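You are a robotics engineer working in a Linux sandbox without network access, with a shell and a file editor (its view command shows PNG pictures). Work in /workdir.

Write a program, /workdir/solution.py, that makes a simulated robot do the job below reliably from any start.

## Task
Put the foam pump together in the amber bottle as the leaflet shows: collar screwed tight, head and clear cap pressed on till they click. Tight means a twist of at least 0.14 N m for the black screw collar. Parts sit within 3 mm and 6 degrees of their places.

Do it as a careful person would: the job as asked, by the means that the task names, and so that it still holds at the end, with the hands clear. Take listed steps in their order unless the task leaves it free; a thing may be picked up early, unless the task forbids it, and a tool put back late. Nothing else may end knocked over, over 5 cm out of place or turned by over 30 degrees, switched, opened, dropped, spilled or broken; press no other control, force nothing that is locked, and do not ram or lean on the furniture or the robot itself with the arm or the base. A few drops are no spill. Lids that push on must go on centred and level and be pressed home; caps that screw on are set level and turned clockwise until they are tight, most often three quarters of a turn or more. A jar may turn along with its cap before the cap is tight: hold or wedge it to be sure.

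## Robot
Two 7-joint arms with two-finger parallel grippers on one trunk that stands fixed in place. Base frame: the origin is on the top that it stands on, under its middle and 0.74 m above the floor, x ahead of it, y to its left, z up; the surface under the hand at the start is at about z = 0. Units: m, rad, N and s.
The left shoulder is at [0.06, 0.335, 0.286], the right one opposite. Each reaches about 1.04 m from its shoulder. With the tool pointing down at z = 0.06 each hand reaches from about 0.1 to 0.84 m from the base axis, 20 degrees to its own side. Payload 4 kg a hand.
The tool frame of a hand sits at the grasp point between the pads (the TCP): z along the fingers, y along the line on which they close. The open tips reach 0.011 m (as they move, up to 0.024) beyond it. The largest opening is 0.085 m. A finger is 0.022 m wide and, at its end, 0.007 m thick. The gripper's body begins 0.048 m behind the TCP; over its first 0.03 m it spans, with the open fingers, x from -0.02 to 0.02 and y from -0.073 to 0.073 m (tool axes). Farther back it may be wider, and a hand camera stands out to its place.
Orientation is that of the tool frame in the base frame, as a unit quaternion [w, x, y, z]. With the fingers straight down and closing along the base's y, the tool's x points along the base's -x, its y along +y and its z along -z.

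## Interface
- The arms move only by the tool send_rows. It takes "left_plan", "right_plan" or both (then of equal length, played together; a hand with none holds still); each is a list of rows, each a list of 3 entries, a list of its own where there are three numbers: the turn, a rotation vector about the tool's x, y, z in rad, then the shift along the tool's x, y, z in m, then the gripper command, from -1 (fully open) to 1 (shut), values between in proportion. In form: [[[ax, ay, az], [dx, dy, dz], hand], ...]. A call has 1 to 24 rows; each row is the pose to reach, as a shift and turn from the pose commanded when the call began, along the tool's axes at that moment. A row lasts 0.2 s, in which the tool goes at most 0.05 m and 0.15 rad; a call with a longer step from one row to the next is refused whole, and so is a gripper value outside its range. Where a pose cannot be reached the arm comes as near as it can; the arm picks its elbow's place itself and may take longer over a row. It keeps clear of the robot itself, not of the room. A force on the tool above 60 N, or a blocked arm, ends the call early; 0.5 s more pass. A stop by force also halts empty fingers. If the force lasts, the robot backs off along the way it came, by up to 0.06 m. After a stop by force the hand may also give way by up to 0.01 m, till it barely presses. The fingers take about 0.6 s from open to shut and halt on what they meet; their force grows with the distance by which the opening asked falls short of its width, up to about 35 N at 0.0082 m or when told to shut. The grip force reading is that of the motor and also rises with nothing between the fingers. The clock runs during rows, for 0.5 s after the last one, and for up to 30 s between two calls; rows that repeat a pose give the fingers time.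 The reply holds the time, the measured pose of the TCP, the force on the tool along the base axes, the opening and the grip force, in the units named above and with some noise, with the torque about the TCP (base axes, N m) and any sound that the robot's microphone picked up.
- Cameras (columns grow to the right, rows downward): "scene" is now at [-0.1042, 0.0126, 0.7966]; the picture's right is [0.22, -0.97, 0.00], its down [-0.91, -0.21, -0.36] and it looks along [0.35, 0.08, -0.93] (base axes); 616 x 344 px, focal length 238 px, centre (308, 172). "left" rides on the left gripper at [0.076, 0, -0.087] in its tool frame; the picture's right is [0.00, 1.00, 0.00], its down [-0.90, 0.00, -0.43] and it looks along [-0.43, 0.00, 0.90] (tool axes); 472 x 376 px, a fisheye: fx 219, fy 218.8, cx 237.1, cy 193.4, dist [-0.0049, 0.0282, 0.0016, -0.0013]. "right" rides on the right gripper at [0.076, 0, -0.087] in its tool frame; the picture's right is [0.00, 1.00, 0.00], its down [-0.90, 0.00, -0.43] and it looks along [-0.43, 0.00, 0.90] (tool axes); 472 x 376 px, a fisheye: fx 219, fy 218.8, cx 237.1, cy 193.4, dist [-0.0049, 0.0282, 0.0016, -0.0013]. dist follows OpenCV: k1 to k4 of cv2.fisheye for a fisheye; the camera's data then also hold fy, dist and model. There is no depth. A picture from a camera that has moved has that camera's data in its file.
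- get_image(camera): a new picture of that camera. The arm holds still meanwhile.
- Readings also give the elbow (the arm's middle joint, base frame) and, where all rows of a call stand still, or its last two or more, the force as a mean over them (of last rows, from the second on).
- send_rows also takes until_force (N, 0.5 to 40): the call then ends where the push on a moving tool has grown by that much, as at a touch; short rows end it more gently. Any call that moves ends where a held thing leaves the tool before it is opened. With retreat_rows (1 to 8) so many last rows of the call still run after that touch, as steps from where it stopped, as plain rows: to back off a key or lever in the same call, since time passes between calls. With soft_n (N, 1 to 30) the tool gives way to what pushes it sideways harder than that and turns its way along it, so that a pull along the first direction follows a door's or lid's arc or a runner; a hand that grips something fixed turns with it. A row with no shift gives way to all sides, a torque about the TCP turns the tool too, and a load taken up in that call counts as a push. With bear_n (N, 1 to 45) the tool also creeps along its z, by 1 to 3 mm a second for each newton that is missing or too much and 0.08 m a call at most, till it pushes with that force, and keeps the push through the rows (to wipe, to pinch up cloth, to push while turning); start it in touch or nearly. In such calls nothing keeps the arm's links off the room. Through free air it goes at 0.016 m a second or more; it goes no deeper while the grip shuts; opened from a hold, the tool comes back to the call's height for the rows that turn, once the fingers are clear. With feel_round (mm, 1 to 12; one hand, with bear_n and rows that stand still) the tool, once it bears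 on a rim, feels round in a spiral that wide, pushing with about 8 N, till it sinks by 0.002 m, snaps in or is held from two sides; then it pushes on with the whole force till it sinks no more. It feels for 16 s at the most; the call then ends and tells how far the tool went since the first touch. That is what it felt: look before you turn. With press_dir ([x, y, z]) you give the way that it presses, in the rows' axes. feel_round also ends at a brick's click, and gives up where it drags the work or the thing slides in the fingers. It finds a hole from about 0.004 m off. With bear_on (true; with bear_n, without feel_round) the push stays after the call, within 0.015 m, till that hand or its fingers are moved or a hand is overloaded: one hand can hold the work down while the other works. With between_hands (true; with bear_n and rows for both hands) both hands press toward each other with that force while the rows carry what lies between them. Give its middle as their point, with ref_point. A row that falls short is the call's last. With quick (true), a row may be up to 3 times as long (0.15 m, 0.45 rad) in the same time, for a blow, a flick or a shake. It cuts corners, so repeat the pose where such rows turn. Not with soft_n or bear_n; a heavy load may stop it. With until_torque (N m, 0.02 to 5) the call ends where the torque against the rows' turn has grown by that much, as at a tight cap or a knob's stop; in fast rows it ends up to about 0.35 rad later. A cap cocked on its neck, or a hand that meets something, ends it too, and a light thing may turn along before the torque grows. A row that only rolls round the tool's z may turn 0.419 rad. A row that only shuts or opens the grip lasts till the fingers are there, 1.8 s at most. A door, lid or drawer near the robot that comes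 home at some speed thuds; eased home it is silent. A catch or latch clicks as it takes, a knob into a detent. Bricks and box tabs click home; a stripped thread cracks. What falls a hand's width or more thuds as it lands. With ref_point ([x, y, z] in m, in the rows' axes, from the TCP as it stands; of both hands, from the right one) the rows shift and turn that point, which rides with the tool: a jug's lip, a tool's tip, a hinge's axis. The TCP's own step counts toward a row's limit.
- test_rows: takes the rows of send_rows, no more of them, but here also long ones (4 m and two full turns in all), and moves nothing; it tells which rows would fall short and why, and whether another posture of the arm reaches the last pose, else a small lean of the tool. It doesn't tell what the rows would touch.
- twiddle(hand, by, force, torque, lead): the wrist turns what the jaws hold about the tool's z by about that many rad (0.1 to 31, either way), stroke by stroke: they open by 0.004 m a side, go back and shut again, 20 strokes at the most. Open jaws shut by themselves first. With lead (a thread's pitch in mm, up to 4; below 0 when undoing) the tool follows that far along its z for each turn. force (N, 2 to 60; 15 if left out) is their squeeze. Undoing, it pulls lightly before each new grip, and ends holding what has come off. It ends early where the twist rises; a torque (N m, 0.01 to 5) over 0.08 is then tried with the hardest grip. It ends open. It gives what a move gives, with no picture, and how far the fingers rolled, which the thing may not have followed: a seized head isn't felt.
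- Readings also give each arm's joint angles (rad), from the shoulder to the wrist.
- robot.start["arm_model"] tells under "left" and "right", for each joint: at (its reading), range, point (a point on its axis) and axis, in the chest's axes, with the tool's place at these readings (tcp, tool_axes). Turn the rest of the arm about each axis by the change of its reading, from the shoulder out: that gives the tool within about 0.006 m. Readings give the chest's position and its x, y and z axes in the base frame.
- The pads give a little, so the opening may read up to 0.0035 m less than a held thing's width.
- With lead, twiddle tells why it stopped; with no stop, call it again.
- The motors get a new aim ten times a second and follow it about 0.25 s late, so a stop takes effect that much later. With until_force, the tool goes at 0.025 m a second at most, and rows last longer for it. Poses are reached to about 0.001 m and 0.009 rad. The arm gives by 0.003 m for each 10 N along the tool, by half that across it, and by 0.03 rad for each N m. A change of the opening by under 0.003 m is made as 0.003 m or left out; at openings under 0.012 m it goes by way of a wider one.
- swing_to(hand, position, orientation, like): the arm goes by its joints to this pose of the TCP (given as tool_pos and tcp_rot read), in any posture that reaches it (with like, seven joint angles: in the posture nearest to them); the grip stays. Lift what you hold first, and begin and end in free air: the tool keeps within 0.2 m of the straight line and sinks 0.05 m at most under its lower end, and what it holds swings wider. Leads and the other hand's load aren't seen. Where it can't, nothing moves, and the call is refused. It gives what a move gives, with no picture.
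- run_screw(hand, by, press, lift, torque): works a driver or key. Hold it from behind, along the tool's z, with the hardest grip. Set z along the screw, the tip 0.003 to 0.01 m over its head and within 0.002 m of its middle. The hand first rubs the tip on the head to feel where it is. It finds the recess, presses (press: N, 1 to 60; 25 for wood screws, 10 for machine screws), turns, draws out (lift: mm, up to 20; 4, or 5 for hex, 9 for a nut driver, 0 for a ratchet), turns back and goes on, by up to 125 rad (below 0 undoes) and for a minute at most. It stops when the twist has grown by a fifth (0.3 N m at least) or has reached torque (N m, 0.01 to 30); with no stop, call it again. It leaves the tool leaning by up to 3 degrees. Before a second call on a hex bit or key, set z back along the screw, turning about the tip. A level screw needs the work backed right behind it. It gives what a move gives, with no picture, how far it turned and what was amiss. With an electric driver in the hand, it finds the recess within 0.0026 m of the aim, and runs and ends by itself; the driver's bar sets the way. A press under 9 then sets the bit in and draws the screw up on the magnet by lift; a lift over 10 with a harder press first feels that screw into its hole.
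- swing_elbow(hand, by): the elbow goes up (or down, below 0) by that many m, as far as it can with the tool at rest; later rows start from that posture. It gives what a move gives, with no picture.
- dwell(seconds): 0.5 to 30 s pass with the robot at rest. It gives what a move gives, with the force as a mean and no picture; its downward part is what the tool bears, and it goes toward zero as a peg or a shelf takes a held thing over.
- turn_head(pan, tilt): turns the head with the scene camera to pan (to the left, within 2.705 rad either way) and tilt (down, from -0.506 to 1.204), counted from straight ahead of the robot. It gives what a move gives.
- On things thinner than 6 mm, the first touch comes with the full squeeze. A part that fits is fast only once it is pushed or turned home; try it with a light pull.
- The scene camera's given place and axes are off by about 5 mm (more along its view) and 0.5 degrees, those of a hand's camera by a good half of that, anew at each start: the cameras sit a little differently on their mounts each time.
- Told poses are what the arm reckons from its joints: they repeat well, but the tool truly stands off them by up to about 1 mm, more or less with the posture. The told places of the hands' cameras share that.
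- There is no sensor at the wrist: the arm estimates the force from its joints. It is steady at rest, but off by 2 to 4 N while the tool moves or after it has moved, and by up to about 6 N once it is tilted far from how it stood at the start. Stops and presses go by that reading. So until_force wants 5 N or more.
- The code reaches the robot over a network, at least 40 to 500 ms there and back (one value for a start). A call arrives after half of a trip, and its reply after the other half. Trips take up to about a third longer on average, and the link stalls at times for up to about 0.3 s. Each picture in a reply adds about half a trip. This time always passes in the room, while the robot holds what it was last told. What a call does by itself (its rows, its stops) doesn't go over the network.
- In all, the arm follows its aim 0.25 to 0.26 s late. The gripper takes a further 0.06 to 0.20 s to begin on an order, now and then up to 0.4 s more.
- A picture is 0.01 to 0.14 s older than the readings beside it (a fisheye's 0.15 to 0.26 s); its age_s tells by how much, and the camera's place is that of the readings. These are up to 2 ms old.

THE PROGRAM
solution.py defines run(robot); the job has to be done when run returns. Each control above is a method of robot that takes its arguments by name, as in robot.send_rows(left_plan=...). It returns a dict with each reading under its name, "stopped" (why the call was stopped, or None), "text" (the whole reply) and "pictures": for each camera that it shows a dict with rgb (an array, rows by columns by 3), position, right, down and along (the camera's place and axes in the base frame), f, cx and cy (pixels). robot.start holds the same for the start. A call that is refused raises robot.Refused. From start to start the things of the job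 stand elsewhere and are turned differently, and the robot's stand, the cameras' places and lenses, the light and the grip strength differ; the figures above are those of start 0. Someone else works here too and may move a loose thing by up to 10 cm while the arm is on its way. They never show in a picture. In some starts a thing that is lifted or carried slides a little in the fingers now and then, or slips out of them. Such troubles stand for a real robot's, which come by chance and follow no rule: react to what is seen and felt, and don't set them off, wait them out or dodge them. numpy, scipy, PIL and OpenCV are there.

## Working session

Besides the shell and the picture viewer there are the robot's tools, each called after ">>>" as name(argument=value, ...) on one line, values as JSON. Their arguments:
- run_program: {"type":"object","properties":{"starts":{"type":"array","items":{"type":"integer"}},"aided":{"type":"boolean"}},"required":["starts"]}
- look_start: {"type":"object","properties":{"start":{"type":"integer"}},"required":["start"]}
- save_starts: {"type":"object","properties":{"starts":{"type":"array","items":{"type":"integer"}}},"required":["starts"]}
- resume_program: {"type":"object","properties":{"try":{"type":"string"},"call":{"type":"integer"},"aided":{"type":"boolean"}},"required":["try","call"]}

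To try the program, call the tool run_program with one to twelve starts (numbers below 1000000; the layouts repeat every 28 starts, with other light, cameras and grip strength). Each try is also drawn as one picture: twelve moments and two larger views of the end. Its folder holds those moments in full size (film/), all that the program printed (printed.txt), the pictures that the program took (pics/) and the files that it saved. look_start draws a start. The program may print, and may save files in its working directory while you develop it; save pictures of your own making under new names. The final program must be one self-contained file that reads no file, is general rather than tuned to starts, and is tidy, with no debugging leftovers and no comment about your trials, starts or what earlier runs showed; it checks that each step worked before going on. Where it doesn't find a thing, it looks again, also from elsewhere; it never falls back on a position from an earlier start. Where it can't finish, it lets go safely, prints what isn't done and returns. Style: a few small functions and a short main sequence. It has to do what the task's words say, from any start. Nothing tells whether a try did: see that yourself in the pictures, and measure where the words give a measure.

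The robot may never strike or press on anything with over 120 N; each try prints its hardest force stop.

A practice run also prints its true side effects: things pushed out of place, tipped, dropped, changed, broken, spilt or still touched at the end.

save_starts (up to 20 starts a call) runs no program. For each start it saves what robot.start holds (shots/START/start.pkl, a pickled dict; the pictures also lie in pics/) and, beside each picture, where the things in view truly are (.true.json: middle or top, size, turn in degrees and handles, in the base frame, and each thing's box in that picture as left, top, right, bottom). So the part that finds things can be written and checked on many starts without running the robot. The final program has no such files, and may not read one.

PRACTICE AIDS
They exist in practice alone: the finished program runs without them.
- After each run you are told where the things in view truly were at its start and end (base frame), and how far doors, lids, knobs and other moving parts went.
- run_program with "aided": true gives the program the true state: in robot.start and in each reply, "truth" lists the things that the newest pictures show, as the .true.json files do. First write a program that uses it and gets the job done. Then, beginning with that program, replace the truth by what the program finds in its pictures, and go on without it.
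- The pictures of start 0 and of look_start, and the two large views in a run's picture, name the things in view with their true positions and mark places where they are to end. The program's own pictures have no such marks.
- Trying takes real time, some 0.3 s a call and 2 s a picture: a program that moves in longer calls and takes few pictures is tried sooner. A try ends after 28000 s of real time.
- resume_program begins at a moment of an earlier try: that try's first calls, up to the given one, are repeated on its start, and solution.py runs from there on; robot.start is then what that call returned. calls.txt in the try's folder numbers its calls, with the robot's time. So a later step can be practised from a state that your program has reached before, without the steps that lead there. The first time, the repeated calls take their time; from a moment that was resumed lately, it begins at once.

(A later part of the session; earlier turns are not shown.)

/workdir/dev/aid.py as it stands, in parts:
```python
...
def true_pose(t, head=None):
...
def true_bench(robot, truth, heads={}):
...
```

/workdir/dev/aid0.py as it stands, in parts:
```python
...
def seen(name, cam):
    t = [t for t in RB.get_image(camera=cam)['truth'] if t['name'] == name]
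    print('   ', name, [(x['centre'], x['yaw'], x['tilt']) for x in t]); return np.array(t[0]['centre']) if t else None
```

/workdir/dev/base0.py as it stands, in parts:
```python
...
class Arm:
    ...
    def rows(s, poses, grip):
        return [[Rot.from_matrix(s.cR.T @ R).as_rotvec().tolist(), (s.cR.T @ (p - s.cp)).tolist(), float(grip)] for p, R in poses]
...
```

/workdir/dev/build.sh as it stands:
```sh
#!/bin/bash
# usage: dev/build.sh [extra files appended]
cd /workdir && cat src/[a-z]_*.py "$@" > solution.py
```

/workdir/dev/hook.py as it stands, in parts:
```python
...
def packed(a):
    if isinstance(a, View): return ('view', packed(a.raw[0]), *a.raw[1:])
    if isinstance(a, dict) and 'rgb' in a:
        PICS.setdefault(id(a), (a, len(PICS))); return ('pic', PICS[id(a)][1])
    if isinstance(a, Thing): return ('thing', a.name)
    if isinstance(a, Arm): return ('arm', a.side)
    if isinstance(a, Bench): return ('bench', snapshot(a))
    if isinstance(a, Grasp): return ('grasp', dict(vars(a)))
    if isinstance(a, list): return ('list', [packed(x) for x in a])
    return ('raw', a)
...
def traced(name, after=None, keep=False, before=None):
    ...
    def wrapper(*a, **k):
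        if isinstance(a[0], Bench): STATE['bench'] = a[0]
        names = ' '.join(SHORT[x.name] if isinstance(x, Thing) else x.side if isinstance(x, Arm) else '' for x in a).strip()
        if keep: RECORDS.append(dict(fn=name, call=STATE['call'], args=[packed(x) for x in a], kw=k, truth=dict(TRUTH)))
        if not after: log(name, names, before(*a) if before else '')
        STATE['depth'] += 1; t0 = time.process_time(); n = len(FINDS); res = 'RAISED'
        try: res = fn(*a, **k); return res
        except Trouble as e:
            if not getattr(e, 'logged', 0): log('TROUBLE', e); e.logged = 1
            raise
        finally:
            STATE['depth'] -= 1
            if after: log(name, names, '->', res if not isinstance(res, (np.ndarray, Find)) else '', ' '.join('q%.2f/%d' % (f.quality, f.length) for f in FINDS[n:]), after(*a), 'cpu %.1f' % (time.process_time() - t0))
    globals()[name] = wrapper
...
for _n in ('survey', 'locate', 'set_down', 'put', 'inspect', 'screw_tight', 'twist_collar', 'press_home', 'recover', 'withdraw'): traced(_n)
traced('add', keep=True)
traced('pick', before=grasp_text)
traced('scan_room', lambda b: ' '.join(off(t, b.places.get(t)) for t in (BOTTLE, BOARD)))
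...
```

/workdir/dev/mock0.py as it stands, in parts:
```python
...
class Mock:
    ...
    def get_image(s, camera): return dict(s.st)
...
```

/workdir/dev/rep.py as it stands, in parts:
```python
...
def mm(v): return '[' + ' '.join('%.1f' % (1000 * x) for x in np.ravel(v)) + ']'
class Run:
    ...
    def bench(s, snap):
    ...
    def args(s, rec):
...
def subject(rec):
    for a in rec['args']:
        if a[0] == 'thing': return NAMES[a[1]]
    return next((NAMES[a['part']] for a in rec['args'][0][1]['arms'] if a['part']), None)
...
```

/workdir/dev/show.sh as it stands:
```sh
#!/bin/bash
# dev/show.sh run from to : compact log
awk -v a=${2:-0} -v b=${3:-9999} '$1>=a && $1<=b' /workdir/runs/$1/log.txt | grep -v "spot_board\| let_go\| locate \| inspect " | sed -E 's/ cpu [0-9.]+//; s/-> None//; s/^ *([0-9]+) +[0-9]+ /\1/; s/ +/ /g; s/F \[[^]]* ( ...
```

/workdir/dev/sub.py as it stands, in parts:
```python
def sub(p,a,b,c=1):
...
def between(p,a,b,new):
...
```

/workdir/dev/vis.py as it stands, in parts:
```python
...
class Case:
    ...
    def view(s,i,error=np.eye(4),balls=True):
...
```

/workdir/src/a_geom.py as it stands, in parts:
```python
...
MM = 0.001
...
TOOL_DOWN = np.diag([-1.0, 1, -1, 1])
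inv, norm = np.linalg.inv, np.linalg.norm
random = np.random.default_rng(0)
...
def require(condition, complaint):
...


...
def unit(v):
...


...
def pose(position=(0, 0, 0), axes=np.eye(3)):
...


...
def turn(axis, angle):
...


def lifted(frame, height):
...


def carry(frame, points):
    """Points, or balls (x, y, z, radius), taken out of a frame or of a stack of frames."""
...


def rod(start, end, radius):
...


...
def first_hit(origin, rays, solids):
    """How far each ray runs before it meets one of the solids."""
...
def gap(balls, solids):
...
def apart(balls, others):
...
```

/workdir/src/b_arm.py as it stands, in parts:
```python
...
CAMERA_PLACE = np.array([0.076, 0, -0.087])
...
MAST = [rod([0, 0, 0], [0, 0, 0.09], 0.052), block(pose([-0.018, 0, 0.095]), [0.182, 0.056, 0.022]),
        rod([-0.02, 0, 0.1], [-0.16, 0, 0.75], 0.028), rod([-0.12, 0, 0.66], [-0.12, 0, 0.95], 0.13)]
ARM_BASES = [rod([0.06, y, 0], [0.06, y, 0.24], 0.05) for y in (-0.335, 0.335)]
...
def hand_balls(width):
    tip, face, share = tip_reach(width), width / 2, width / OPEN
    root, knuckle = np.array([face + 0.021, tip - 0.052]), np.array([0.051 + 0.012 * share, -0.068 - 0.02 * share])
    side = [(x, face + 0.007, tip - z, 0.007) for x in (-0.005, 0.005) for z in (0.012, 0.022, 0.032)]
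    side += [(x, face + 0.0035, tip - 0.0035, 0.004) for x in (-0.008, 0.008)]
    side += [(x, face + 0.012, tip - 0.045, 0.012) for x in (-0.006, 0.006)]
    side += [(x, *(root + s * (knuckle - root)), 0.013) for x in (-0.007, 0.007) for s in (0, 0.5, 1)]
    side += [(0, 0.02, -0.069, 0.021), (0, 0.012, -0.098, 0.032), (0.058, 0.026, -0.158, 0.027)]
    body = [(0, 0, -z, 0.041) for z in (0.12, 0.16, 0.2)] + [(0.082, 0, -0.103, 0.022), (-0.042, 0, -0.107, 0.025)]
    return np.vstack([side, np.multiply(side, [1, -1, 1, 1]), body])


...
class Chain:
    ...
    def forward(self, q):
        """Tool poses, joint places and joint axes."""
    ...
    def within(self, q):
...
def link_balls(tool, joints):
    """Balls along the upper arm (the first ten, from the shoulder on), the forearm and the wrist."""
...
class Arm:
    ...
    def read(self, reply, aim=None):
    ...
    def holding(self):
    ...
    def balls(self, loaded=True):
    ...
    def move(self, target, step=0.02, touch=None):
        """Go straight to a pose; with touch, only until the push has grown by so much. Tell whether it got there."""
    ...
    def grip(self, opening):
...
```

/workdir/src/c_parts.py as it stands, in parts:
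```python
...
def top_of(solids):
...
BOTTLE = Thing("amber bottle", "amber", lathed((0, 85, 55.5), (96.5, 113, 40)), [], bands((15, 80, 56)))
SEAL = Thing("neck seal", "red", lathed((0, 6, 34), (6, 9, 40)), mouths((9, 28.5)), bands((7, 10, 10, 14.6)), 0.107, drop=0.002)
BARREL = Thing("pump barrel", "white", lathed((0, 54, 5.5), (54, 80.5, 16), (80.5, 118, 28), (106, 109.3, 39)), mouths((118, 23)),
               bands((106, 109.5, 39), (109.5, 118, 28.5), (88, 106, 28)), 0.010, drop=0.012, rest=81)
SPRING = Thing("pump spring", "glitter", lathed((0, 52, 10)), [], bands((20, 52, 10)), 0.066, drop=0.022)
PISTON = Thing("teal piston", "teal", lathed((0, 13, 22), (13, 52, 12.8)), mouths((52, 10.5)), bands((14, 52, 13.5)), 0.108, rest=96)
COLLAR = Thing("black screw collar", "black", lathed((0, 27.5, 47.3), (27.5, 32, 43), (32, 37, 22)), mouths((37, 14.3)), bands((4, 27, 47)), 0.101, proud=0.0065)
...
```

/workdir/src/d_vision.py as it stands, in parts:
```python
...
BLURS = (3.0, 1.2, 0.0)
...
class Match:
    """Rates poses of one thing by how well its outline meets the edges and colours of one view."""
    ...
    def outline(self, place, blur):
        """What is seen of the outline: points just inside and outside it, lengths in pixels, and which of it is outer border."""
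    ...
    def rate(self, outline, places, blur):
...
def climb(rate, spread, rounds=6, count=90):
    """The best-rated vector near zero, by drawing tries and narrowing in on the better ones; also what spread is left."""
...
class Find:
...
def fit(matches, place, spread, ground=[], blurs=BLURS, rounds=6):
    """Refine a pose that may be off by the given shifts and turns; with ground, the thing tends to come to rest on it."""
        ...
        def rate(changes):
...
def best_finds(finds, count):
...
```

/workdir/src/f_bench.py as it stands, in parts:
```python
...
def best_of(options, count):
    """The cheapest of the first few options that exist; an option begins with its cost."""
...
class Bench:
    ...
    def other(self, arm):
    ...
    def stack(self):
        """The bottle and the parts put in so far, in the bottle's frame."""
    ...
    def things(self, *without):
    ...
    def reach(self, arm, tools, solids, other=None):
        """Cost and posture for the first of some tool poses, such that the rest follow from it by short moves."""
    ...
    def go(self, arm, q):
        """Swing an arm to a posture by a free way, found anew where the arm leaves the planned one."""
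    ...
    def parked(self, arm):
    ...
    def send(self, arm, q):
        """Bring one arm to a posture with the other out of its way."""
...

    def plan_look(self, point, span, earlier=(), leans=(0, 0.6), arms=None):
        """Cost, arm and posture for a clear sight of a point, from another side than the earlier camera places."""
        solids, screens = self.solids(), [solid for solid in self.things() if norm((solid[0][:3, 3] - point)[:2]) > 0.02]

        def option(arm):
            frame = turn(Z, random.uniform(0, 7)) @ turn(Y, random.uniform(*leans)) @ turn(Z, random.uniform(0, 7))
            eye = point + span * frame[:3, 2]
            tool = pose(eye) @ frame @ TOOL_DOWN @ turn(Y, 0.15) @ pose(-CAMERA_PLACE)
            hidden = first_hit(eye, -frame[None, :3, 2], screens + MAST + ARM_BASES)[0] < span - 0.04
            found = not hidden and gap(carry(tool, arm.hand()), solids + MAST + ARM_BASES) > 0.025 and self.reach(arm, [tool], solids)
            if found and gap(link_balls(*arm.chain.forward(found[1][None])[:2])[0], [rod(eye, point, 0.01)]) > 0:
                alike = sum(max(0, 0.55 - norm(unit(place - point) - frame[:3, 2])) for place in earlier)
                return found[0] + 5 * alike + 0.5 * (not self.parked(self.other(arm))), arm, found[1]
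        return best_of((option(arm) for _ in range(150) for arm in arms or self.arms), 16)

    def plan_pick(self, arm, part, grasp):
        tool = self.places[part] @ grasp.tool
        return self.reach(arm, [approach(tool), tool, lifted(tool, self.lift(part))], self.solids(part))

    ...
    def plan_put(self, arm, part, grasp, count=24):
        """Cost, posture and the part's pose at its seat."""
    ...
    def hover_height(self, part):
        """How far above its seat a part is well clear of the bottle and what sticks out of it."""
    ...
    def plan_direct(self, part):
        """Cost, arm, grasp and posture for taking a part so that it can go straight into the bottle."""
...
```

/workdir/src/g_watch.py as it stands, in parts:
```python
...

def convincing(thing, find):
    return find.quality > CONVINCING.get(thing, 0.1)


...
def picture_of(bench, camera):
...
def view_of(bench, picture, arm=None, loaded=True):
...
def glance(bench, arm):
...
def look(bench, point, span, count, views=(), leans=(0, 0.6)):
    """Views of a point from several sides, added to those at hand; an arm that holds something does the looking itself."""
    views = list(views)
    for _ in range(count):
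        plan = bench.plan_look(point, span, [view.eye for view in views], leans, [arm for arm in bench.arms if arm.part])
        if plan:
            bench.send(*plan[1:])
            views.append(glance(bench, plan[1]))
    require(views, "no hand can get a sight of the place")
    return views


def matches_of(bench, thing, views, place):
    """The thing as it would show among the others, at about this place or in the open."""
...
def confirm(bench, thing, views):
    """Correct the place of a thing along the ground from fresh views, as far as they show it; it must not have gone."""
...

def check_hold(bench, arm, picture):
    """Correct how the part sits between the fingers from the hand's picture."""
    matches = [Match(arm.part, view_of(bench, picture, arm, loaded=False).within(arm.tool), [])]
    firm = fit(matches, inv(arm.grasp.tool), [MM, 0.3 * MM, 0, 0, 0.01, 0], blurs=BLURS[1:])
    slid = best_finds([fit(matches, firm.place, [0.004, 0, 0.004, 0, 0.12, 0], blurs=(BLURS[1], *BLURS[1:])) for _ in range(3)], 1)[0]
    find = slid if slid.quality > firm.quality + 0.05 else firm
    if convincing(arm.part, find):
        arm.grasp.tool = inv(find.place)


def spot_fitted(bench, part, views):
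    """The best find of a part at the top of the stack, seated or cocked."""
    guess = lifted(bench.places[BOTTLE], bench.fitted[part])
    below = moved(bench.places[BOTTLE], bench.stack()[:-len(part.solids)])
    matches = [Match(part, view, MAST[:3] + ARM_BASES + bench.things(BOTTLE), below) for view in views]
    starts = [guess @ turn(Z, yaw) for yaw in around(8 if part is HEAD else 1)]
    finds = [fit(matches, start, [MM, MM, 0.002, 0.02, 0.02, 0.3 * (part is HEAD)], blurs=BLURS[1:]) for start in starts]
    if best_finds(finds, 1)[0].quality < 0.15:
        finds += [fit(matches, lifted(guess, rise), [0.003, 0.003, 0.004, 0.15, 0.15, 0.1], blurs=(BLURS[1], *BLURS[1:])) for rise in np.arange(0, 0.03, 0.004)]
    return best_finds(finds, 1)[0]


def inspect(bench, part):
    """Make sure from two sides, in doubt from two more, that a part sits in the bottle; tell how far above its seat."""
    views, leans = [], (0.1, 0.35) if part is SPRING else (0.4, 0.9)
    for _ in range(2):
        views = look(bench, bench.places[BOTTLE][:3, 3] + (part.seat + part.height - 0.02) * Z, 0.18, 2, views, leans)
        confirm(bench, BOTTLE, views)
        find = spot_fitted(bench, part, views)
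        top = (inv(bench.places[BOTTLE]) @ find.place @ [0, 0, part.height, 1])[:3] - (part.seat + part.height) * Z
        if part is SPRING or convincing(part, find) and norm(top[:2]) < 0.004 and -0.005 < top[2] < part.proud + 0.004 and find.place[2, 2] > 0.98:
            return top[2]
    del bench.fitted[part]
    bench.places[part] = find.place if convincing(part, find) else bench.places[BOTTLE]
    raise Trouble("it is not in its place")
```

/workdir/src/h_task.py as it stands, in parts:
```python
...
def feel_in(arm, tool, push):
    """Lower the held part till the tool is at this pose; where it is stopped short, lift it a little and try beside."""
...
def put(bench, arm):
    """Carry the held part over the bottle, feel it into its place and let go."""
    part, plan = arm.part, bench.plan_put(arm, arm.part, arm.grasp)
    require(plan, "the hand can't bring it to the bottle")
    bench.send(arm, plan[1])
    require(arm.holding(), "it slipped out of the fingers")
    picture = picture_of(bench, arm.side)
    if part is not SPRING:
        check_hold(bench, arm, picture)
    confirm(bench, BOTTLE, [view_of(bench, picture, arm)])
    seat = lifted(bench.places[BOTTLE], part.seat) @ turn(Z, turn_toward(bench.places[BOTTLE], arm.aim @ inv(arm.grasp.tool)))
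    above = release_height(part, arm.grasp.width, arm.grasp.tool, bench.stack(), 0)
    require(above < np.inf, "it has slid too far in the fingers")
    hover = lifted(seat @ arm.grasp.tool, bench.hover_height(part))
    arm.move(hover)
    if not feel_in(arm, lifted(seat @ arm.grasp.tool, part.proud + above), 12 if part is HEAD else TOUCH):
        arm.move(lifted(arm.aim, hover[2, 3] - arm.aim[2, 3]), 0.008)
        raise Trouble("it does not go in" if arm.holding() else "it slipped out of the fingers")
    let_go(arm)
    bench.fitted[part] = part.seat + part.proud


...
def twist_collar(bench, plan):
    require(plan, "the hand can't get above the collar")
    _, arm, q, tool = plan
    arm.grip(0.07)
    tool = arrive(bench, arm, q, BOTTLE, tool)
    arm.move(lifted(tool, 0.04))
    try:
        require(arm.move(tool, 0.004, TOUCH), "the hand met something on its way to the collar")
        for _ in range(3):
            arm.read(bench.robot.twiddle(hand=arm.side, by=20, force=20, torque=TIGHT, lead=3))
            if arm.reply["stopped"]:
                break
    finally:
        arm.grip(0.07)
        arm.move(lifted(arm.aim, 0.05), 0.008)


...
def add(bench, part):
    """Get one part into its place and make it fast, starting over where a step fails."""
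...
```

View /tmp/m.png

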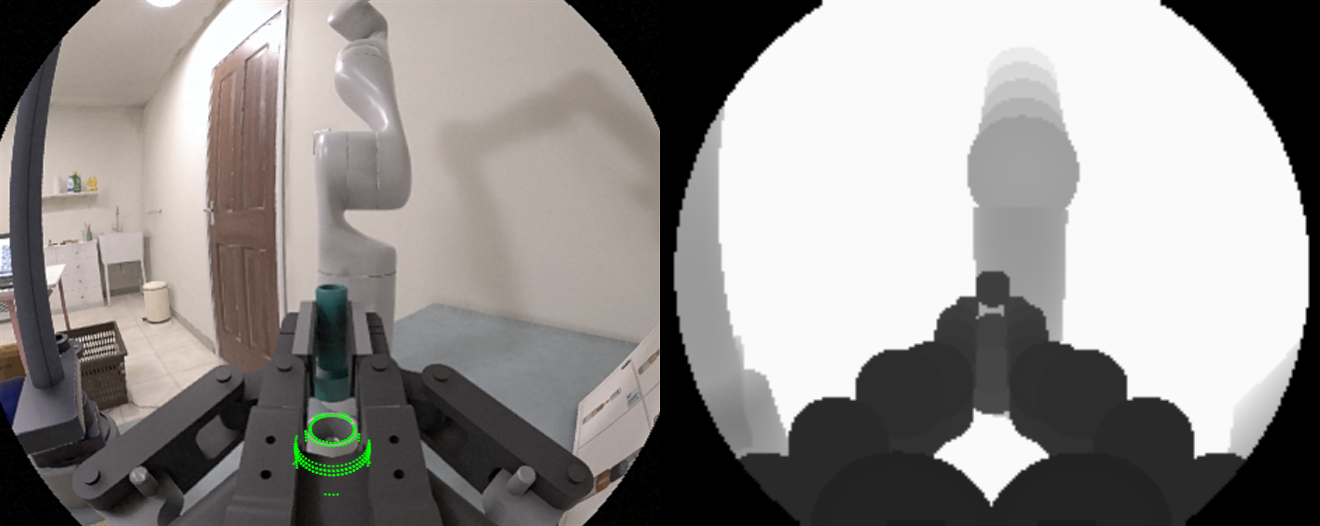

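```bash
cd /workdir && python3 - <<'E'
exec(open('dev/sub.py').read())
sub('src/b_arm.py', """    side += [(0, 0.02, -0.069, 0.021),""", """    side += [(x, face / 2 + 0.013, -0.042 - 0.012 * share, 0.011) for x in (-0.008, 0.008)]
    side += [(0, 0.02, -0.069, 0.021),""")
between('src/f_bench.py', "    def plan_look(", "    def plan_pick(", '''    def plan_look(self, point, span, leans, arms, dislike, other=None):
        """Cost, arm and posture for a clear sight of a point; dislike puts a cost on the direction that it is seen from."""
        solids, screens = self.solids(), [solid for solid in self.things() if norm((solid[0][:3, 3] - point)[:2]) > 0.02]

        def option(arm):
            frame = turn(Z, random.uniform(0, 7)) @ turn(Y, random.uniform(*leans)) @ turn(Z, random.uniform(0, 7))
            eye = point + span * frame[:3, 2]
            tool = pose(eye) @ frame @ TOOL_DOWN @ turn(Y, 0.15) @ pose(-CAMERA_PLACE)
            hand, sight = carry(tool, arm.hand()), [rod(eye, point + 0.05 * frame[:3, 2], 0.01)]
            clear = first_hit(eye, -frame[None, :3, 2], screens + MAST + ARM_BASES)[0] > span - 0.04 and gap(hand, solids + MAST + ARM_BASES) > 0.025
            found = clear and (other is None or min(apart(hand, other) - 0.03, gap(other, sight)) > 0) and self.reach(arm, [tool], solids, other)
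            if found and gap(link_balls(*arm.chain.forward(found[1][None])[:2])[0], sight) > 0:
                return found[0] + dislike(frame[:3, 2]) + 0.5 * (not self.parked(self.other(arm))), arm, found[1]
        return best_of((option(arm) for _ in range(200) for arm in arms), 16)

''')
between('src/g_watch.py', "    views = list(views)\n", "    require(views,", '''    views = list(views)

    def alike(way):
        return 5 * sum(max(0, 0.55 - norm(unit(view.eye - point) - way)) for view in views)
    for _ in range(count):
        plan = bench.plan_look(point, span, leans, [arm for arm in bench.arms if arm.part] or bench.arms, alike)
        if plan:
            bench.send(*plan[1:])
            views.append(glance(bench, plan[1]))
''')
between('src/g_watch.py', "def check_hold(", "def spot_fitted(", '''def watch_hand(bench, arm):
    """Pictures of a part held over the bottle: by the hand that holds it, and by the other from the side if it can get there."""
    helper, point = bench.other(arm), (bench.places[BOTTLE] @ [0, 0, top_of(bench.stack()) + 0.02, 1])[:3]
    swept = np.vstack(carry(pose(np.outer([0, 0.5, 1], -bench.hover_height(arm.part) * Z)), arm.balls()))
    plan = bench.plan_look(point, 0.24, (0.9, 1.4), [helper], lambda way: 2 - 2 * abs(way @ arm.tool[:3, 1]), swept)
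    if plan:
        with suppress(Trouble):
            bench.go(*plan[1:])
    return [(picture_of(bench, own.side), own) for own in (helper, arm)[not plan:]]


def check_hold(bench, arm, pictures):
    """Correct how the part sits between the fingers where the pictures show that it has slid."""
    matches = [Match(arm.part, view_of(bench, *picture, loaded=False).within(arm.tool), []) for picture in pictures]
    firm = fit(matches, inv(arm.grasp.tool), [0.5 * MM, 0.3 * MM, 0.5 * MM, 0, 0.01, 0], blurs=BLURS[1:])
    slid = best_finds([fit(matches, firm.place, [0.004, 0, 0.004, 0, 0.12, 0], blurs=(BLURS[1], *BLURS[1:])) for _ in range(3)], 1)[0]
    if convincing(arm.part, slid) and not convincing(arm.part, firm) and slid.score > 2 * firm.score and arm.part is not SPRING:
        arm.grasp.tool = inv(slid.place)


''')
sub('src/h_task.py', """    require(arm.holding(), "it slipped out of the fingers")
    picture = picture_of(bench, arm.side)
    if part is not SPRING:
        check_hold(bench, arm, picture)
    confirm(bench, BOTTLE, [view_of(bench, picture, arm)])
""", """    pictures = watch_hand(bench, arm)
    arm.move(arm.aim)
    require(arm.holding(), "it slipped out of the fingers")
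    check_hold(bench, arm, pictures)
    confirm(bench, BOTTLE, [view_of(bench, *picture) for picture in pictures])
""")
sub('src/h_task.py', """            if arm.reply["stopped"]:
                break
""", """            if arm.reply["stopped"]:
                break
        require("torque asked for" in str(arm.reply["stopped"]), "it does not get tight")
""")
sub('src/g_watch.py', """        if part is SPRING or convincing(part, find) and norm""", """        if part is SPRING or find.quality > SEATED.get(part, 0.08) and norm""")
sub('src/g_watch.py', """

def convincing(thing""", """SEATED = {SEAL: 0.28, BARREL: 0.15, PISTON: 0.2, COLLAR: 0.12}


def convincing(thing""")
sub('dev/hook.py', "    if isinstance(a, list): return", "    if isinstance(a, (list, tuple)): return")
sub('dev/hook.py', "traced('add', keep=True)", "traced('add', keep=True)\ntraced('watch_hand', lambda b, a: 'parked' if b.parked(b.other(a)) else '')")
sub('dev/hook.py', "if not isinstance(res, (np.ndarray, Find)) else", "if not isinstance(res, (np.ndarray, Find, list)) else")
E
sed -n 1,12p src/g_watch.py; grep -n "plan_look" src/* dev/plantest.py dev/holdtest.py; cat dev/plantest.py dev/par.sh
```

```text
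# ---------------------------------------------------------------- keeping track of the things

CONVINCING = {TOP: 0.3, LEAFLET: 0.3, BOARD: 0.08, BOTTLE: 0.08, HEAD: 0.06, GAUZE: 0.02}
SEATED = {SEAL: 0.28, BARREL: 0.15, PISTON: 0.2, COLLAR: 0.12}


def convincing(thing, find):
    return find.quality > CONVINCING.get(thing, 0.1)


src/f_bench.py:117:    def plan_look(self, point, span, leans, arms, dislike, other=None):
src/g_watch.py:39:        plan = bench.plan_look(point, span, leans, [arm for arm in bench.arms if arm.part] or bench.arms, alike)
src/g_watch.py:160:    plan = bench.plan_look(point, 0.24, (0.9, 1.4), [helper], lambda way: 2 - 2 * abs(way @ arm.tool[:3, 1]), swept)
import sys, pickle, time, json, glob
sys.path.insert(0,'/workdir/dev')
from truth import truth
exec(''.join(open(f).read() for f in sorted(glob.glob('/workdir/src/[a-f]_*.py')))+open('/workdir/dev/aid.py').read())
class R: pass
def mk(n, heads={}):
    r=R(); r.start=pickle.load(open(f'/workdir/shots/{n}/start.pkl','rb'))
    return true_bench(r, truth(n).values(), heads)
def desc(p, part, bench):
    if not p: return 'NONE'
    c,arm,g,q=p; T=bench.places[part]@g.tool
    return '%s c%.1f g%.1f tilt%4.0f vert%3.0f h%3.0f op%2.0f'%(arm.side[0],c,g.cost,np.degrees(np.arctan2(-g.tool[2,0],-g.tool[2,2])),np.degrees(np.arccos(-T[2,2])),1000*(g.tool@[0,0,tip_reach(g.width)-.01,1])[2],1000*(g.opening-g.width)/2)
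if __name__=='__main__':
  for n in map(int,sys.argv[1:]):
    t0=time.time(); b=mk(n)
    print('start',n,[ (np.round(a.chain.forward(b.parking[a][None])[0][0,:3,3],2), np.round(a.clearance(a.q[None],b.solids(),b.other(a).balls(),a.hand()),3)) for a in b.arms], round(time.time()-t0,1))
    for a in b.arms:
        t0=time.time(); so,ot,h=b.solids(),b.other(a).balls(),a.hand()
        path=route(a.chain,a.q,b.parking[a],lambda q:a.clearance(q,so,ot,h),0.025); print('  park',a.side,path and len(path),round(time.time()-t0,1))
        a.q=b.parking[a]; a.tool=a.chain.forward(a.q[None])[0][0]
    for part in PARTS:
        if part in b.places:
            t0=time.time(); p=b.plan_direct(part); s=desc(p,part,b)
            if not p: s+=' | stand '+desc(b.plan_shift(part,True),part,b)+' | lie '+desc(b.plan_shift(part,False),part,b)
            print('  %-20s'%part.name,s,round(time.time()-t0,1)); del b.places[part]
        b.fitted[part]=part.seat
#!/bin/bash
# dev/par.sh script [starts...]
export OMP_NUM_THREADS=1 OPENBLAS_NUM_THREADS=1; s=$1; shift; a=(${@:-$(seq 0 27)}); e=(); o=()
for i in "${!a[@]}"; do if ((i%2)); then o+=(${a[i]}); else e+=(${a[i]}); fi; done
python3 $s ${e[@]} > /tmp/a.txt & python3 $s ${o[@]} > /tmp/b.txt; wait; sort -s -n -k1,1 /tmp/a.txt /tmp/b.txt
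```

```bash
cd /workdir && dev/build.sh dev/aid.py dev/hook.py && python3 -c "import solution"
```

```text
(no output)
```

>>> run_program(starts=[24,19,4,2], aided=true)

```text
start 24: the program ran to its end; ended at 944 s after 318 calls; force stops 0; side effects: none; picture: runs/051_start24/film.png
truly, at the start (base frame, m): amber bottle middle [0.199, 0.166, 0.057], turned -102.0 degrees; neck seal middle [0.112, 0.015, 0.026], turned -90.0 degrees; pump barrel middle [0.192, -0.195, 0.072], turned -90.0 degrees; pump spring middle [0.112, -0.055, 0.035], turned -90.0 degrees; teal piston middle [0.172, 0.005, 0.035], turned -25.0 degrees; yellow gauze insert middle [0.112, -0.125, 0.031], turned -90.0 degrees; black screw collar middle [0.192, -0.055, 0.028], turned -90.0 degrees; white pump head middle [0.032, -0.241, 0.011], turned -141.0 degrees; clear dust cap middle [0.192, -0.125, 0.036], turned -90.0 degrees; leaflet middle [0.414, 0.129, 0.133], turned -81.0 degrees; pump drying board middle [0.152, -0.09, 0.047], turned -90.0 degrees
truly, at the end (base frame, m): amber bottle middle [0.2, 0.168, 0.057], turned -101.0 degrees; teal piston middle [0.2, 0.168, 0.134], turned -42.0 degrees; yellow gauze insert middle [0.2, 0.168, 0.16], turned -5.0 degrees; black screw collar middle [0.2, 0.168, 0.119], turned -161.0 degrees; white pump head middle [0.032, -0.241, 0.011], turned -141.0 degrees; clear dust cap middle [0.192, -0.125, 0.036], turned -90.0 degrees
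yellow gauze insert: it is not in its place
yellow gauze insert: neither hand can get at it
yellow gauze insert: neither hand can get at it
yellow gauze insert: neither hand can get at it
yellow gauze insert: neither hand can get at it
yellow gauze insert: neither hand can get at it
yellow gauze insert: neither hand can get at it
yellow gauze insert: neither hand can get at it
gave up on the yellow gauze insert
Not done: yellow gauze insert, white pump head, clear dust cap
calls 318 t 944.0 cpu 141

start 19: the program ran to its end; ended at 1229 s after 418 calls; force stops 0; side effects: none; picture: runs/051_start19/film.png
truly, at the start (base frame, m): amber bottle middle [0.197, 0.152, 0.057], turned -123.0 degrees; neck seal middle [0.112, 0.015, 0.026], turned -90.0 degrees; pump barrel middle [0.192, -0.195, 0.072], turned -90.0 degrees; pump spring middle [0.112, -0.055, 0.035], turned -90.0 degrees; teal piston middle [0.22, 0.098, 0.009], turned -4.0 degrees; yellow gauze insert middle [0.112, -0.125, 0.031], turned -90.0 degrees; black screw collar middle [0.192, -0.055, 0.028], turned -90.0 degrees; white pump head middle [0.057, -0.156, 0.011], turned -177.0 degrees; clear dust cap middle [0.192, -0.125, 0.036], turned -90.0 degrees; leaflet middle [0.435, 0.272, 0.133], turned -89.0 degrees
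truly, at the end (base frame, m): amber bottle middle [0.197, 0.151, 0.057], turned -122.0 degrees; black screw collar middle [0.197, 0.151, 0.119], turned -157.0 degrees; white pump head middle [0.066, -0.158, 0.011], turned 173.0 degrees; clear dust cap middle [0.197, -0.123, 0.036], turned -89.0 degrees
white pump head: the fingers did not get hold of it
white pump head: the fingers did not get hold of it
white pump head: the fingers did not get hold of it
white pump head: the fingers did not get hold of it
white pump head: the fingers did not get hold of it
white pump head: the fingers did not get hold of it
white pump head: the fingers did not get hold of it
white pump head: the fingers did not get hold of it
gave up on the white pump head
Not done: white pump head, clear dust cap
calls 418 t 1229.0 cpu 185

start 4: the program ran to its end; ended at 324 s after 99 calls; force stops 0; side effects: fp seal is still touched; picture: runs/051_start4/film.png
truly, at the start (base frame, m): amber bottle middle [0.176, -0.236, 0.057], turned -37.0 degrees; neck seal middle [0.196, -0.348, 0.026], turned -44.0 degrees; pump barrel middle [0.472, -0.42, 0.012], turned -11.0 degrees; pump spring middle [0.247, -0.396, 0.035], turned -44.0 degrees; teal piston middle [0.342, -0.469, 0.035], turned -26.0 degrees; yellow gauze insert middle [0.297, -0.444, 0.031], turned -44.0 degrees; black screw collar middle [0.302, -0.338, 0.028], turned -44.0 degrees; white pump head middle [0.385, -0.558, 0.015], turned -38.0 degrees; clear dust cap middle [0.353, -0.386, 0.036], turned -44.0 degrees; leaflet middle [0.205, 0.073, 0.133], turned -40.0 degrees; pump drying board middle [0.3, -0.391, 0.047], turned -44.0 degrees
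truly, at the end (base frame, m): amber bottle middle [0.176, -0.236, 0.057], turned -37.0 degrees; neck seal middle [0.202, 0.324, 0.334], turned 27.0 degrees; pump barrel middle [0.472, -0.42, 0.012], turned -11.0 degrees; pump spring middle [0.246, -0.398, 0.035], turned -42.0 degrees; teal piston middle [0.341, -0.47, 0.035], turned -25.0 degrees; black screw collar middle [0.3, -0.339, 0.028], turned -43.0 degrees; white pump head middle [0.385, -0.558, 0.015], turned -38.0 degrees; clear dust cap middle [0.351, -0.387, 0.036], turned -43.0 degrees; leaflet middle [0.205, 0.073, 0.133], turned -40.0 degrees
neck seal: it is not in its place
neck seal: neither hand can get at it
neck seal: neither hand can get at it
neck seal: neither hand can get at it
neck seal: neither hand can get at it
neck seal: neither hand can get at it
neck seal: neither hand can get at it
neck seal: neither hand can get at it
gave up on the neck seal
Not done: neck seal, pump barrel, pump spring, teal piston, black screw collar, yellow gauze insert, white pump head, clear dust cap
calls 99 t 323.5 cpu 89

start 2: the program ran to its end; ended at 1127 s after 427 calls; force stops 0; side effects: none; picture: runs/051_start2/film.png
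truly, at the start (base frame, m): amber bottle middle [0.141, 0.162, 0.057], turned -89.0 degrees; neck seal middle [0.111, 0.019, 0.026], turned -91.0 degrees; pump barrel middle [0.216, -0.225, 0.017], turned -55.0 degrees; pump spring middle [0.109, -0.051, 0.035], turned -91.0 degrees; teal piston middle [0.1, -0.085, 0.035], turned 138.0 degrees; yellow gauze insert middle [0.108, -0.121, 0.031], turned -91.0 degrees; black screw collar middle [0.215, 0.054, 0.024], turned 57.0 degrees; white pump head middle [0.099, -0.246, 0.011], turned -85.0 degrees; clear dust cap middle [0.239, -0.132, 0.032], turned 93.0 degrees; leaflet middle [0.423, 0.276, 0.133], turned -82.0 degrees
truly, at the end (base frame, m): amber bottle middle [0.141, 0.165, 0.057], turned -90.0 degrees; neck seal middle [0.141, 0.165, 0.112], turned -78.0 degrees; pump barrel middle [0.137, 0.171, 0.08], turned 101.0 degrees; pump spring middle [0.109, -0.051, 0.035], turned -91.0 degrees; teal piston middle [0.1, -0.085, 0.035], turned 138.0 degrees; yellow gauze insert middle [0.108, -0.121, 0.031], turned -91.0 degrees; black screw collar middle [0.215, 0.054, 0.024], turned 57.0 degrees; white pump head middle [0.099, -0.246, 0.011], turned -85.0 degrees; clear dust cap middle [0.239, -0.132, 0.032], turned 93.0 degrees; leaflet middle [0.423, 0.276, 0.133], turned -82.0 degrees
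pump barrel: it is not in its place
pump barrel: neither hand can get at it
pump barrel: the pump barrel is nowhere to be seen
pump barrel: the pump barrel is nowhere to be seen
pump barrel: the fingers did not get hold of it
pump barrel: neither hand can get at it
pump barrel: neither hand can get at it
pump barrel: neither hand can get at it
gave up on the pump barrel
Not done: pump barrel, pump spring, teal piston, black screw collar, yellow gauze insert, white pump head, clear dust cap
calls 427 t 1127.0 cpu 189
```

```bash
cd /workdir; dev/show.sh 051_start4 20 60 140 | grep -v " spot " | head -32; echo; dev/show.sh 051_start2 50 160 140 | grep -v " spot " | head -50
```

```text
20add seal 
25 pick seal left g2.9 tilt -0 vert 0 h 17 op 5
26 grip left [20.0] -> [19.6] gf 0.1 Fz -0.6
32 confirm seal q0.53/286 [-0.9 -2.4 -0.5] tilt 0/0
34 move left touch 6.0 False at [209.5 -353.3 49.8] short [0.2 0.4 7.1] Fz 2.5 w [19.6]
36 TRUTH moved board [0.3, -0.391, 0.047] -> [0.298, -0.393, 0.047] tilt 0
36 grip left [7.0] -> [9.5] gf 24.7 Fz 1.7
37 put left 
42 watch_hand left -> 
43 check_hold left q0.28/386 q0.28/386 [0.8 0.3 0.3] tilt 0/0
43 confirm bottle q0.26/763 [-2.1 1.1 -0.5] tilt 0/0
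46 move left touch 6.0 False at [170.0 -249.6 141.4] short [0.7 -0.8 6.9] Fz 0.9 w [8.8]
49 move left touch 6.0 False at [170.8 -248.7 137.0] short [0.2 0.1 2.5] Fz 2.2 w [8.8]
50 TRUTH moved seal [0.175, -0.235, 0.112] -> [0.177, -0.231, 0.112] tilt 2
50 grip left [20.0] -> [19.9] gf 0.0 Fz 2.9
51 TRUTH moved seal [0.177, -0.231, 0.112] -> [0.177, -0.23, 0.157] tilt 1
53 TRUTH moved seal [0.177, -0.23, 0.156] -> [0.219, -0.173, 0.129] tilt 35
55 TRUTH moved seal [0.219, -0.173, 0.129] -> [0.285, -0.216, 0.195] tilt 32
56 TRUTH moved seal [0.285, -0.216, 0.195] -> [0.189, -0.241, 0.179] tilt 32
57 confirm bottle q0.15/1482 [-0.0 2.7 -0.5] tilt 0/0
57 spot_fitted seal -> q0.13/645 [-13.2 7.5 -69.4] tilt 7/32 true [0.189, -0.241, 0.179]
58 TRUTH moved seal [0.189, -0.241, 0.179] -> [0.287, 0.016, 0.324] tilt 7
58 swing astray left [-1.548 -0.482 -2.546 1.894 -1.1 0.538 -2.529] [-1.796 -0.292 -2.542 1.421 -0.058 1.534 -2.792] got [-1.677 -0.321 -2.3
59 TRUTH moved seal [0.287, 0.016, 0.324] -> [0.363, -0.098, 0.32] tilt 18
60 TRUTH moved seal [0.363, -0.098, 0.32] -> [0.538, 0.024, 0.374] tilt 38
60 TRUTH moved leaflet [0.205, 0.073, 0.133] -> [0.482, 0.121, 0.813] tilt 0

51 move right touch 6.0 False at [137.6 177.5 141.6] short [-0.5 0.6 7.0] Fz 1.6 w [10.1]
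54 move right touch 6.0 False at [136.3 177.4 142.2] short [-0.5 0.5 7.6] Fz 0.3 w [10.1]
57 move right touch 6.0 False at [135.7 175.9 141.3] short [-0.4 0.1 6.7] Fz 1.1 w [10.1]
60 move right touch 6.0 True at [136.7 174.8 136.7] short [-0.1 0.1 2.1] Fz 4.2 w [10.1]
61 grip right [20.0] -> [20.4] gf 0.1 Fz -0.3
70 confirm bottle q0.29/1505 [0.4 0.0 -0.5] tilt 0/0
70 spot_fitted seal -> q0.57/694 [-0.2 -1.0 1.1] tilt 2/0 true [0.142, 0.161, 0.112]
70add barrel 
74 pick barrel left g1.9 tilt 90 vert 2 h112 op 9
75 grip left [57.0] -> [57.1] gf 0.1 Fz 1.
80 confirm barrel q0.40/645 [1.7 0.7 0.8] tilt 88/87
82 move left touch 6.0 True at [174.9 -254.3 34.0] short [0.0 0.2 -0.2] Fz 2. w [57.1]
83 grip left [36.0] -> [38.9] gf 17.6 Fz 2.1
84 put left 
89 refused swing_to it found no way there; nothing moved
91 refused swing_to it found no way there; nothing moved
97 watch_hand left -> 
98 check_hold left q0.14/1210 q0.14/1210 [-0.4 0.4 -1.5] tilt 0/1
98 confirm bottle q0.32/518 [-1.7 4.2 -0.5] tilt 0/0
101 SLID barrel [-0.7 2.9 -1.4] up in tool [-1. 0.003 0.002] tilt 3 w 0.0389 in send_rows
101 move left touch 6.0 False at [126.8 162.5 146.3] short [0.8 0.4 21.3] Fz 0.7 w [38.9]
104 move left touch 6.0 False at [127.5 162.2 145.0] short [0.2 0.1 20.0] Fz 0.7 w [38.9]
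107 move left touch 6.0 False at [126.8 163.6 145.1] short [0.1 0.3 20.1] Fz -0.8 w [38.9]
110 move left touch 6.0 False at [125.4 163.4 145.1] short [0.0 0.1 20.1] Fz 0.8 w [38.9]
113 move left touch 6.0 False at [124.8 162.6 145.2] short [0.1 0.5 20.2] Fz -0.3 w [38.9]
116 move left touch 6.0 False at [125.3 160.7 144.4] short [-0.1 -0.3 19.4] Fz 1.8 w [38.9]
119 SLID barrel [-1.4 2.5 -3.5] up in tool [-1. 0. -0.] tilt 8 w 0.0389 in send_rows
119 move left touch 6.0 False at [126.8 161.0 144.9] short [0.1 -0.0 19.9] Fz 1.2 w [38.9]
122 move left touch 6.0 False at [128.9 161.7 143.5] short [0.3 -0.4 18.5] Fz 1.6 w [38.9]
123 SLID barrel [-0.3 0.8 2.0] up in tool [-1. 0.004 0.003] tilt 7 w 0.0389 in send_rows
125 SLID barrel [-0.0 -0.2 2.9] up in tool [-1. 0.003 0.003] tilt 7 w 0.0389 in send_rows
125 move left touch 6.0 False at [130.0 162.1 143.5] short [0.1 -0.0 18.5] Fz 0.7 w [38.9]
128 move left touch 6.0 False at [130.0 163.1 143.6] short [0.7 -0.2 18.6] Fz -0.8 w [38.9]
131 move left touch 6.0 False at [128.6 162.9 143.3] short [0.6 -0.4 18.3] Fz 0.6 w [38.9]
134 move left touch 6.0 False at [127.7 161.6 142.8] short [0.4 -0.5 17.8] Fz 1.5 w [38.9]
137 SLID barrel [-1.5 2.7 0.8] up in tool [-1. -0.002 0.003] tilt 10 w 0.0389 in send_rows
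137 move left touch 6.0 False at [127.8 160.5 142.0] short [-0.2 -0.5 17.0] Fz 0.4 w [38.9]
140 move left touch 6.0 False at [129.2 160.6 140.8] short [-0.1 -0.4 15.8] Fz 0.5 w [38.9]
143 move left touch 6.0 False at [131.0 161.0 141.7] short [0.4 -0.0 16.7] Fz -0.4 w [38.9]
146 move left touch 6.0 False at [130.4 161.9 141.8] short [0.5 -0.2 16.8] Fz 2.3 w [38.9]
149 move left touch 6.0 False at [128.7 161.7 140.8] short [0.1 -0.4 15.8] Fz 1.2 w [38.9]
152 move left touch 6.0 False at [128.0 160.4 140.8] short [0.0 -0.6 15.8] Fz 0.2 w [38.9]
155 SLID barrel [-0.7 0.6 2.2] up in tool [-1. 0. 0.] tilt 12 w 0.0389 in send_rows
155 move left touch 6.0 False at [128.9 159.4 140.3] short [0.3 -0.5 15.3] Fz 2.6 w [38.9]
158 move left touch 6.0 False at [129.8 159.4 140.7] short [-0.1 -0.5 15.7] Fz 2.5 w [38.9]
```

```bash
cd /workdir && cat > /tmp/t2.py <<'E'
exec(open('/workdir/dev/rep.py').read())
def bearing(m, place):
    """image-plane shift (camera axes) that best fits"""
    R = m.view.frame[:3, :3]; p = place
    for blur, sp in ((3., .004), (1.2, .002), (0., .001)):
        o = m.outline(p, blur)
        d = climb(lambda c: m.rate(o, pose(c @ R[:, :2].T) @ p, blur), np.array([sp, sp]), 6)
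        p = pose(R[:, :2] @ d) @ p
    return (p[:3, 3] - place[:3, 3]) @ R, m.rate(o, p[None], 0.)[0] / (o[1].sum() + 20), o[1].sum()
for name in sys.argv[1:]:
    r = Run(name); seen = set(); rows = []
    for rec in r.records:
        if rec['fn'] not in ('confirm', 'spot') or subject(rec) is not BOTTLE: continue
        b, th, views = r.args(rec)[:3]
        t = rec['truth'][BOTTLE.name]; place = true_pose(t)
        for v, a in zip(views, rec['args'][2][1]):
            if a[1][1] in seen: continue
            seen.add(a[1][1])
            side = 'LR'[int(np.abs(a[3] - b.arms[1].camera_error).max() < 1e-9)]
            m = matches_of(b, BOTTLE, [v], place)[0]
            if m.outline(place, 0.)[1].sum() < 150: continue
            d, q, n = bearing(m, place)
            loc = (place[:3, 3] + .1 * Z - v.eye) @ v.frame[:3, :3]
            rows.append((side, rec['call'], d, loc, q, n, v.frame[:3, :3], len(b.fitted)))
    pickle.dump(rows, open(f'/tmp/bear_{name}.pkl', 'wb'))
    for side, arm in zip('LR', b.arms):
        own = [x for x in rows if x[0] == side and x[4] > .15]
        if not own: continue
        D = np.array([x[2][:2] for x in own]) * 1000
        print(name, side, 'n', len(own), 'mean', D.mean(0), 'sd', D.std(0), 'cal', mm(arm.camera_error[:3, 3]), np.degrees(Rotation.from_matrix(arm.camera_error[:3, :3]).as_rotvec()), 'q', np.mean([x[4] for x in own]).round(2))
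E
export OMP_NUM_THREADS=1; python3 /tmp/t2.py 051_start2 051_start4 > /tmp/a.txt & python3 /tmp/t2.py 051_start24 051_start19 > /tmp/b.txt; wait; cat /tmp/a.txt /tmp/b.txt
```

```text
051_start2 L n 9 mean [ 0.461 -0.556] sd [0.988 1.347] cal [2.4 -0.1 1.4] [-0.     0.125 -0.262] q 0.25
051_start2 R n 15 mean [0.38  1.246] sd [0.725 0.603] cal [-0.6 -0.7 1.7] [ 0.    -0.048  0.101] q 0.28
051_start4 L n 2 mean [0.004 2.653] sd [0.055 0.281] cal [2.4 2.0 -5.2] [ 0.    -0.021  0.045] q 0.26
051_start4 R n 21 mean [0.081 0.754] sd [0.778 0.745] cal [-1.4 0.8 0.9] [-0.     0.017 -0.036] q 0.36
051_start24 L n 34 mean [ 0.334 -0.008] sd [0.901 0.836] cal [-0.3 -0.6 2.0] [ 0.     0.142 -0.298] q 0.26
051_start24 R n 13 mean [0.534 0.576] sd [0.569 0.565] cal [-1.8 -3.4 -0.9] [-0.    -0.046  0.097] q 0.24
051_start19 L n 28 mean [-0.785  0.296] sd [0.428 0.632] cal [-2.8 3.4 4.8] [-0.    -0.182  0.381] q 0.26
051_start19 R n 16 mean [0.112 0.419] sd [0.853 0.963] cal [-0.2 -0.3 -1.5] [-0.    -0.047  0.098] q 0.28
```

```bash
cd /workdir && cat > dev/exp14.py <<'E'

def run(robot):
    np.set_printoptions(precision=2, suppress=True, linewidth=200)
    out = open('log.txt', 'w')
    def P(*a): print(*a, file=out, flush=True)
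    bench = true_bench(robot, robot.start['truth'])
    plan = bench.plan_direct(SEAL); _, arm, grasp, q = plan
    arm.grip(0.02); bench.send(arm, q)
    rep = robot.get_image(camera=arm.side)
    def get(th, rep=None): return next(t for t in (rep or arm.reply)['truth'] if t['name'] == th.name)
    t = get(SEAL, rep)
    base = bench.places[SEAL] @ turn(Z, np.radians(15)) @ grasp.tool
    arm.move(lifted(base, 0.008)); arm.move(lifted(base, -0.01), 0.003, 6)
    base = pose([0, 0, arm.aim[2, 3] + 0.0007 - base[2, 3]]) @ base
    arm.move(base); arm.grip(0.007); grasp.tool = inv(bench.places[SEAL]) @ base
    arm.move(lifted(base, 0.05)); arm.part, arm.grasp = SEAL, grasp; del bench.places[SEAL]
    plan = bench.plan_put(arm, SEAL, grasp); bench.send(arm, plan[1]); robot.get_image(camera=arm.side)
    tool = plan[2] @ grasp.tool
    P('in', feel_in(arm, tool, 6), arm.tool[:3, 3] * 1000, get(SEAL)['centre'])
    for k, (cmd, op, deep, da) in enumerate([(7, 13.5, 6, 15), (7, 13.5, 6, 15), (2, 13.5, 6, 15), (7, 13.5, 3, 15), (7, 13.5, 6, 0), (7, 15, 6, 12), (8.5, 13.5, 0, 15), (7, 13.5, 6, 18), (7, 13.5, 0, 15)]):
        if k:
            t = get(SEAL); yaw = np.arctan2(tool[1, 1], tool[0, 1]); d = (np.radians(t['yaw'] + da) - yaw + np.pi / 12) % (np.pi / 6) - np.pi / 12
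            c = np.array(t['centre']); T = pose(c * [1, 1, 0] + 0.1075 * Z) @ turn(Z, d) @ pose(axes=plan[2][:3, :3]) @ grasp.tool
            arm.grip(0.02); arm.move(lifted(T, 0.015)); arm.move(T, 0.003, 6); arm.grip(cmd * MM)
            arm.move(lifted(T, 0.02)); up = get(SEAL)['centre'][2]
            P('  lifted', up, 'in', feel_in(arm, T, 6))
        w, gf = arm.width, arm.reply[arm.side + '_grasp_force']; b0 = get(BOTTLE)
        arm.grip(op * MM); b1 = get(BOTTLE); z0 = arm.tool[2, 3]
        ok = arm.move(lifted(arm.aim, -deep * MM), 0.002, 25); b2 = get(BOTTLE); F = arm.force; dz = z0 - arm.tool[2, 3]
        arm.move(lifted(arm.aim, 0.025), 0.004); t = get(SEAL); b3 = get(BOTTLE)
        P('cmd', cmd, 'op', op, 'deep', deep, 'da', da, 'w %.1f gf %.0f' % (w * 1000, gf), ok, 'dz %.1f Fz %.1f' % (dz * 1000, F[2]), 'bottle', [(round(1000 * norm(np.subtract(b['centre'], b0['centre']))), b['tilt']) for b in (b1, b2, b3)], 'seal z', t['centre'][2], t['tilt'])
        if t['centre'][2] > 0.114 or t['tilt'] > 3: P('stuck'); return
E
dev/build.sh dev/aid.py dev/exp14.py
```

```text
(no output)
```

>>> run_program(starts=[24,4], aided=true)

```text
start 24: the program ran to its end; ended at 55 s after 30 calls; force stops 0; side effects: fp seal is still touched; picture: runs/052_start24/film.png
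truly, at the start (base frame, m): amber bottle middle [0.199, 0.166, 0.057], turned -102.0 degrees; neck seal middle [0.112, 0.015, 0.026], turned -90.0 degrees; pump barrel middle [0.192, -0.195, 0.072], turned -90.0 degrees; pump spring middle [0.112, -0.055, 0.035], turned -90.0 degrees; teal piston middle [0.172, 0.005, 0.035], turned -25.0 degrees; yellow gauze insert middle [0.112, -0.125, 0.031], turned -90.0 degrees; black screw collar middle [0.192, -0.055, 0.028], turned -90.0 degrees; white pump head middle [0.032, -0.241, 0.011], turned -141.0 degrees; clear dust cap middle [0.192, -0.125, 0.036], turned -90.0 degrees; leaflet middle [0.414, 0.129, 0.133], turned -81.0 degrees; pump drying board middle [0.152, -0.09, 0.047], turned -90.0 degrees
truly, at the end (base frame, m): amber bottle middle [0.199, 0.166, 0.057], turned -103.0 degrees; neck seal middle [0.2, 0.169, 0.132], turned -117.0 degrees; pump barrel middle [0.192, -0.195, 0.072], turned -90.0 degrees; pump spring middle [0.112, -0.055, 0.035], turned -90.0 degrees; teal piston middle [0.172, 0.005, 0.035], turned -25.0 degrees; yellow gauze insert middle [0.112, -0.125, 0.031], turned -90.0 degrees; black screw collar middle [0.192, -0.055, 0.028], turned -90.0 degrees; white pump head middle [0.032, -0.241, 0.011], turned -141.0 degrees; clear dust cap middle [0.192, -0.125, 0.036], turned -90.0 degrees; leaflet middle [0.414, 0.129, 0.133], turned -81.0 degrees; pump drying board middle [0.152, -0.09, 0.047], turned -90.0 degrees

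start 4: the program ran to its end; ended at 33 s after 18 calls; force stops 0; side effects: fp seal is still touched; picture: runs/052_start4/film.png
truly, at the start (base frame, m): amber bottle middle [0.176, -0.236, 0.057], turned -37.0 degrees; neck seal middle [0.196, -0.348, 0.026], turned -44.0 degrees; pump barrel middle [0.472, -0.42, 0.012], turned -11.0 degrees; pump spring middle [0.247, -0.396, 0.035], turned -44.0 degrees; teal piston middle [0.342, -0.469, 0.035], turned -26.0 degrees; yellow gauze insert middle [0.297, -0.444, 0.031], turned -44.0 degrees; black screw collar middle [0.302, -0.338, 0.028], turned -44.0 degrees; white pump head middle [0.385, -0.558, 0.015], turned -38.0 degrees; clear dust cap middle [0.353, -0.386, 0.036], turned -44.0 degrees; leaflet middle [0.205, 0.073, 0.133], turned -40.0 degrees; pump drying board middle [0.3, -0.391, 0.047], turned -44.0 degrees
truly, at the end (base frame, m): amber bottle middle [0.175, -0.236, 0.057], turned -37.0 degrees; neck seal middle [0.173, -0.236, 0.13], turned -66.0 degrees; pump barrel middle [0.472, -0.42, 0.012], turned -11.0 degrees; pump spring middle [0.246, -0.396, 0.035], turned -44.0 degrees; teal piston middle [0.342, -0.469, 0.035], turned -26.0 degrees; yellow gauze insert middle [0.297, -0.444, 0.031], turned -44.0 degrees; black screw collar middle [0.302, -0.338, 0.028], turned -44.0 degrees; white pump head middle [0.385, -0.558, 0.015], turned -38.0 degrees; clear dust cap middle [0.352, -0.386, 0.036], turned -44.0 degrees; pump drying board middle [0.299, -0.391, 0.047], turned -44.0 degrees; leaflet middle [0.205, 0.073, 0.133], turned -40.0 degrees
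```

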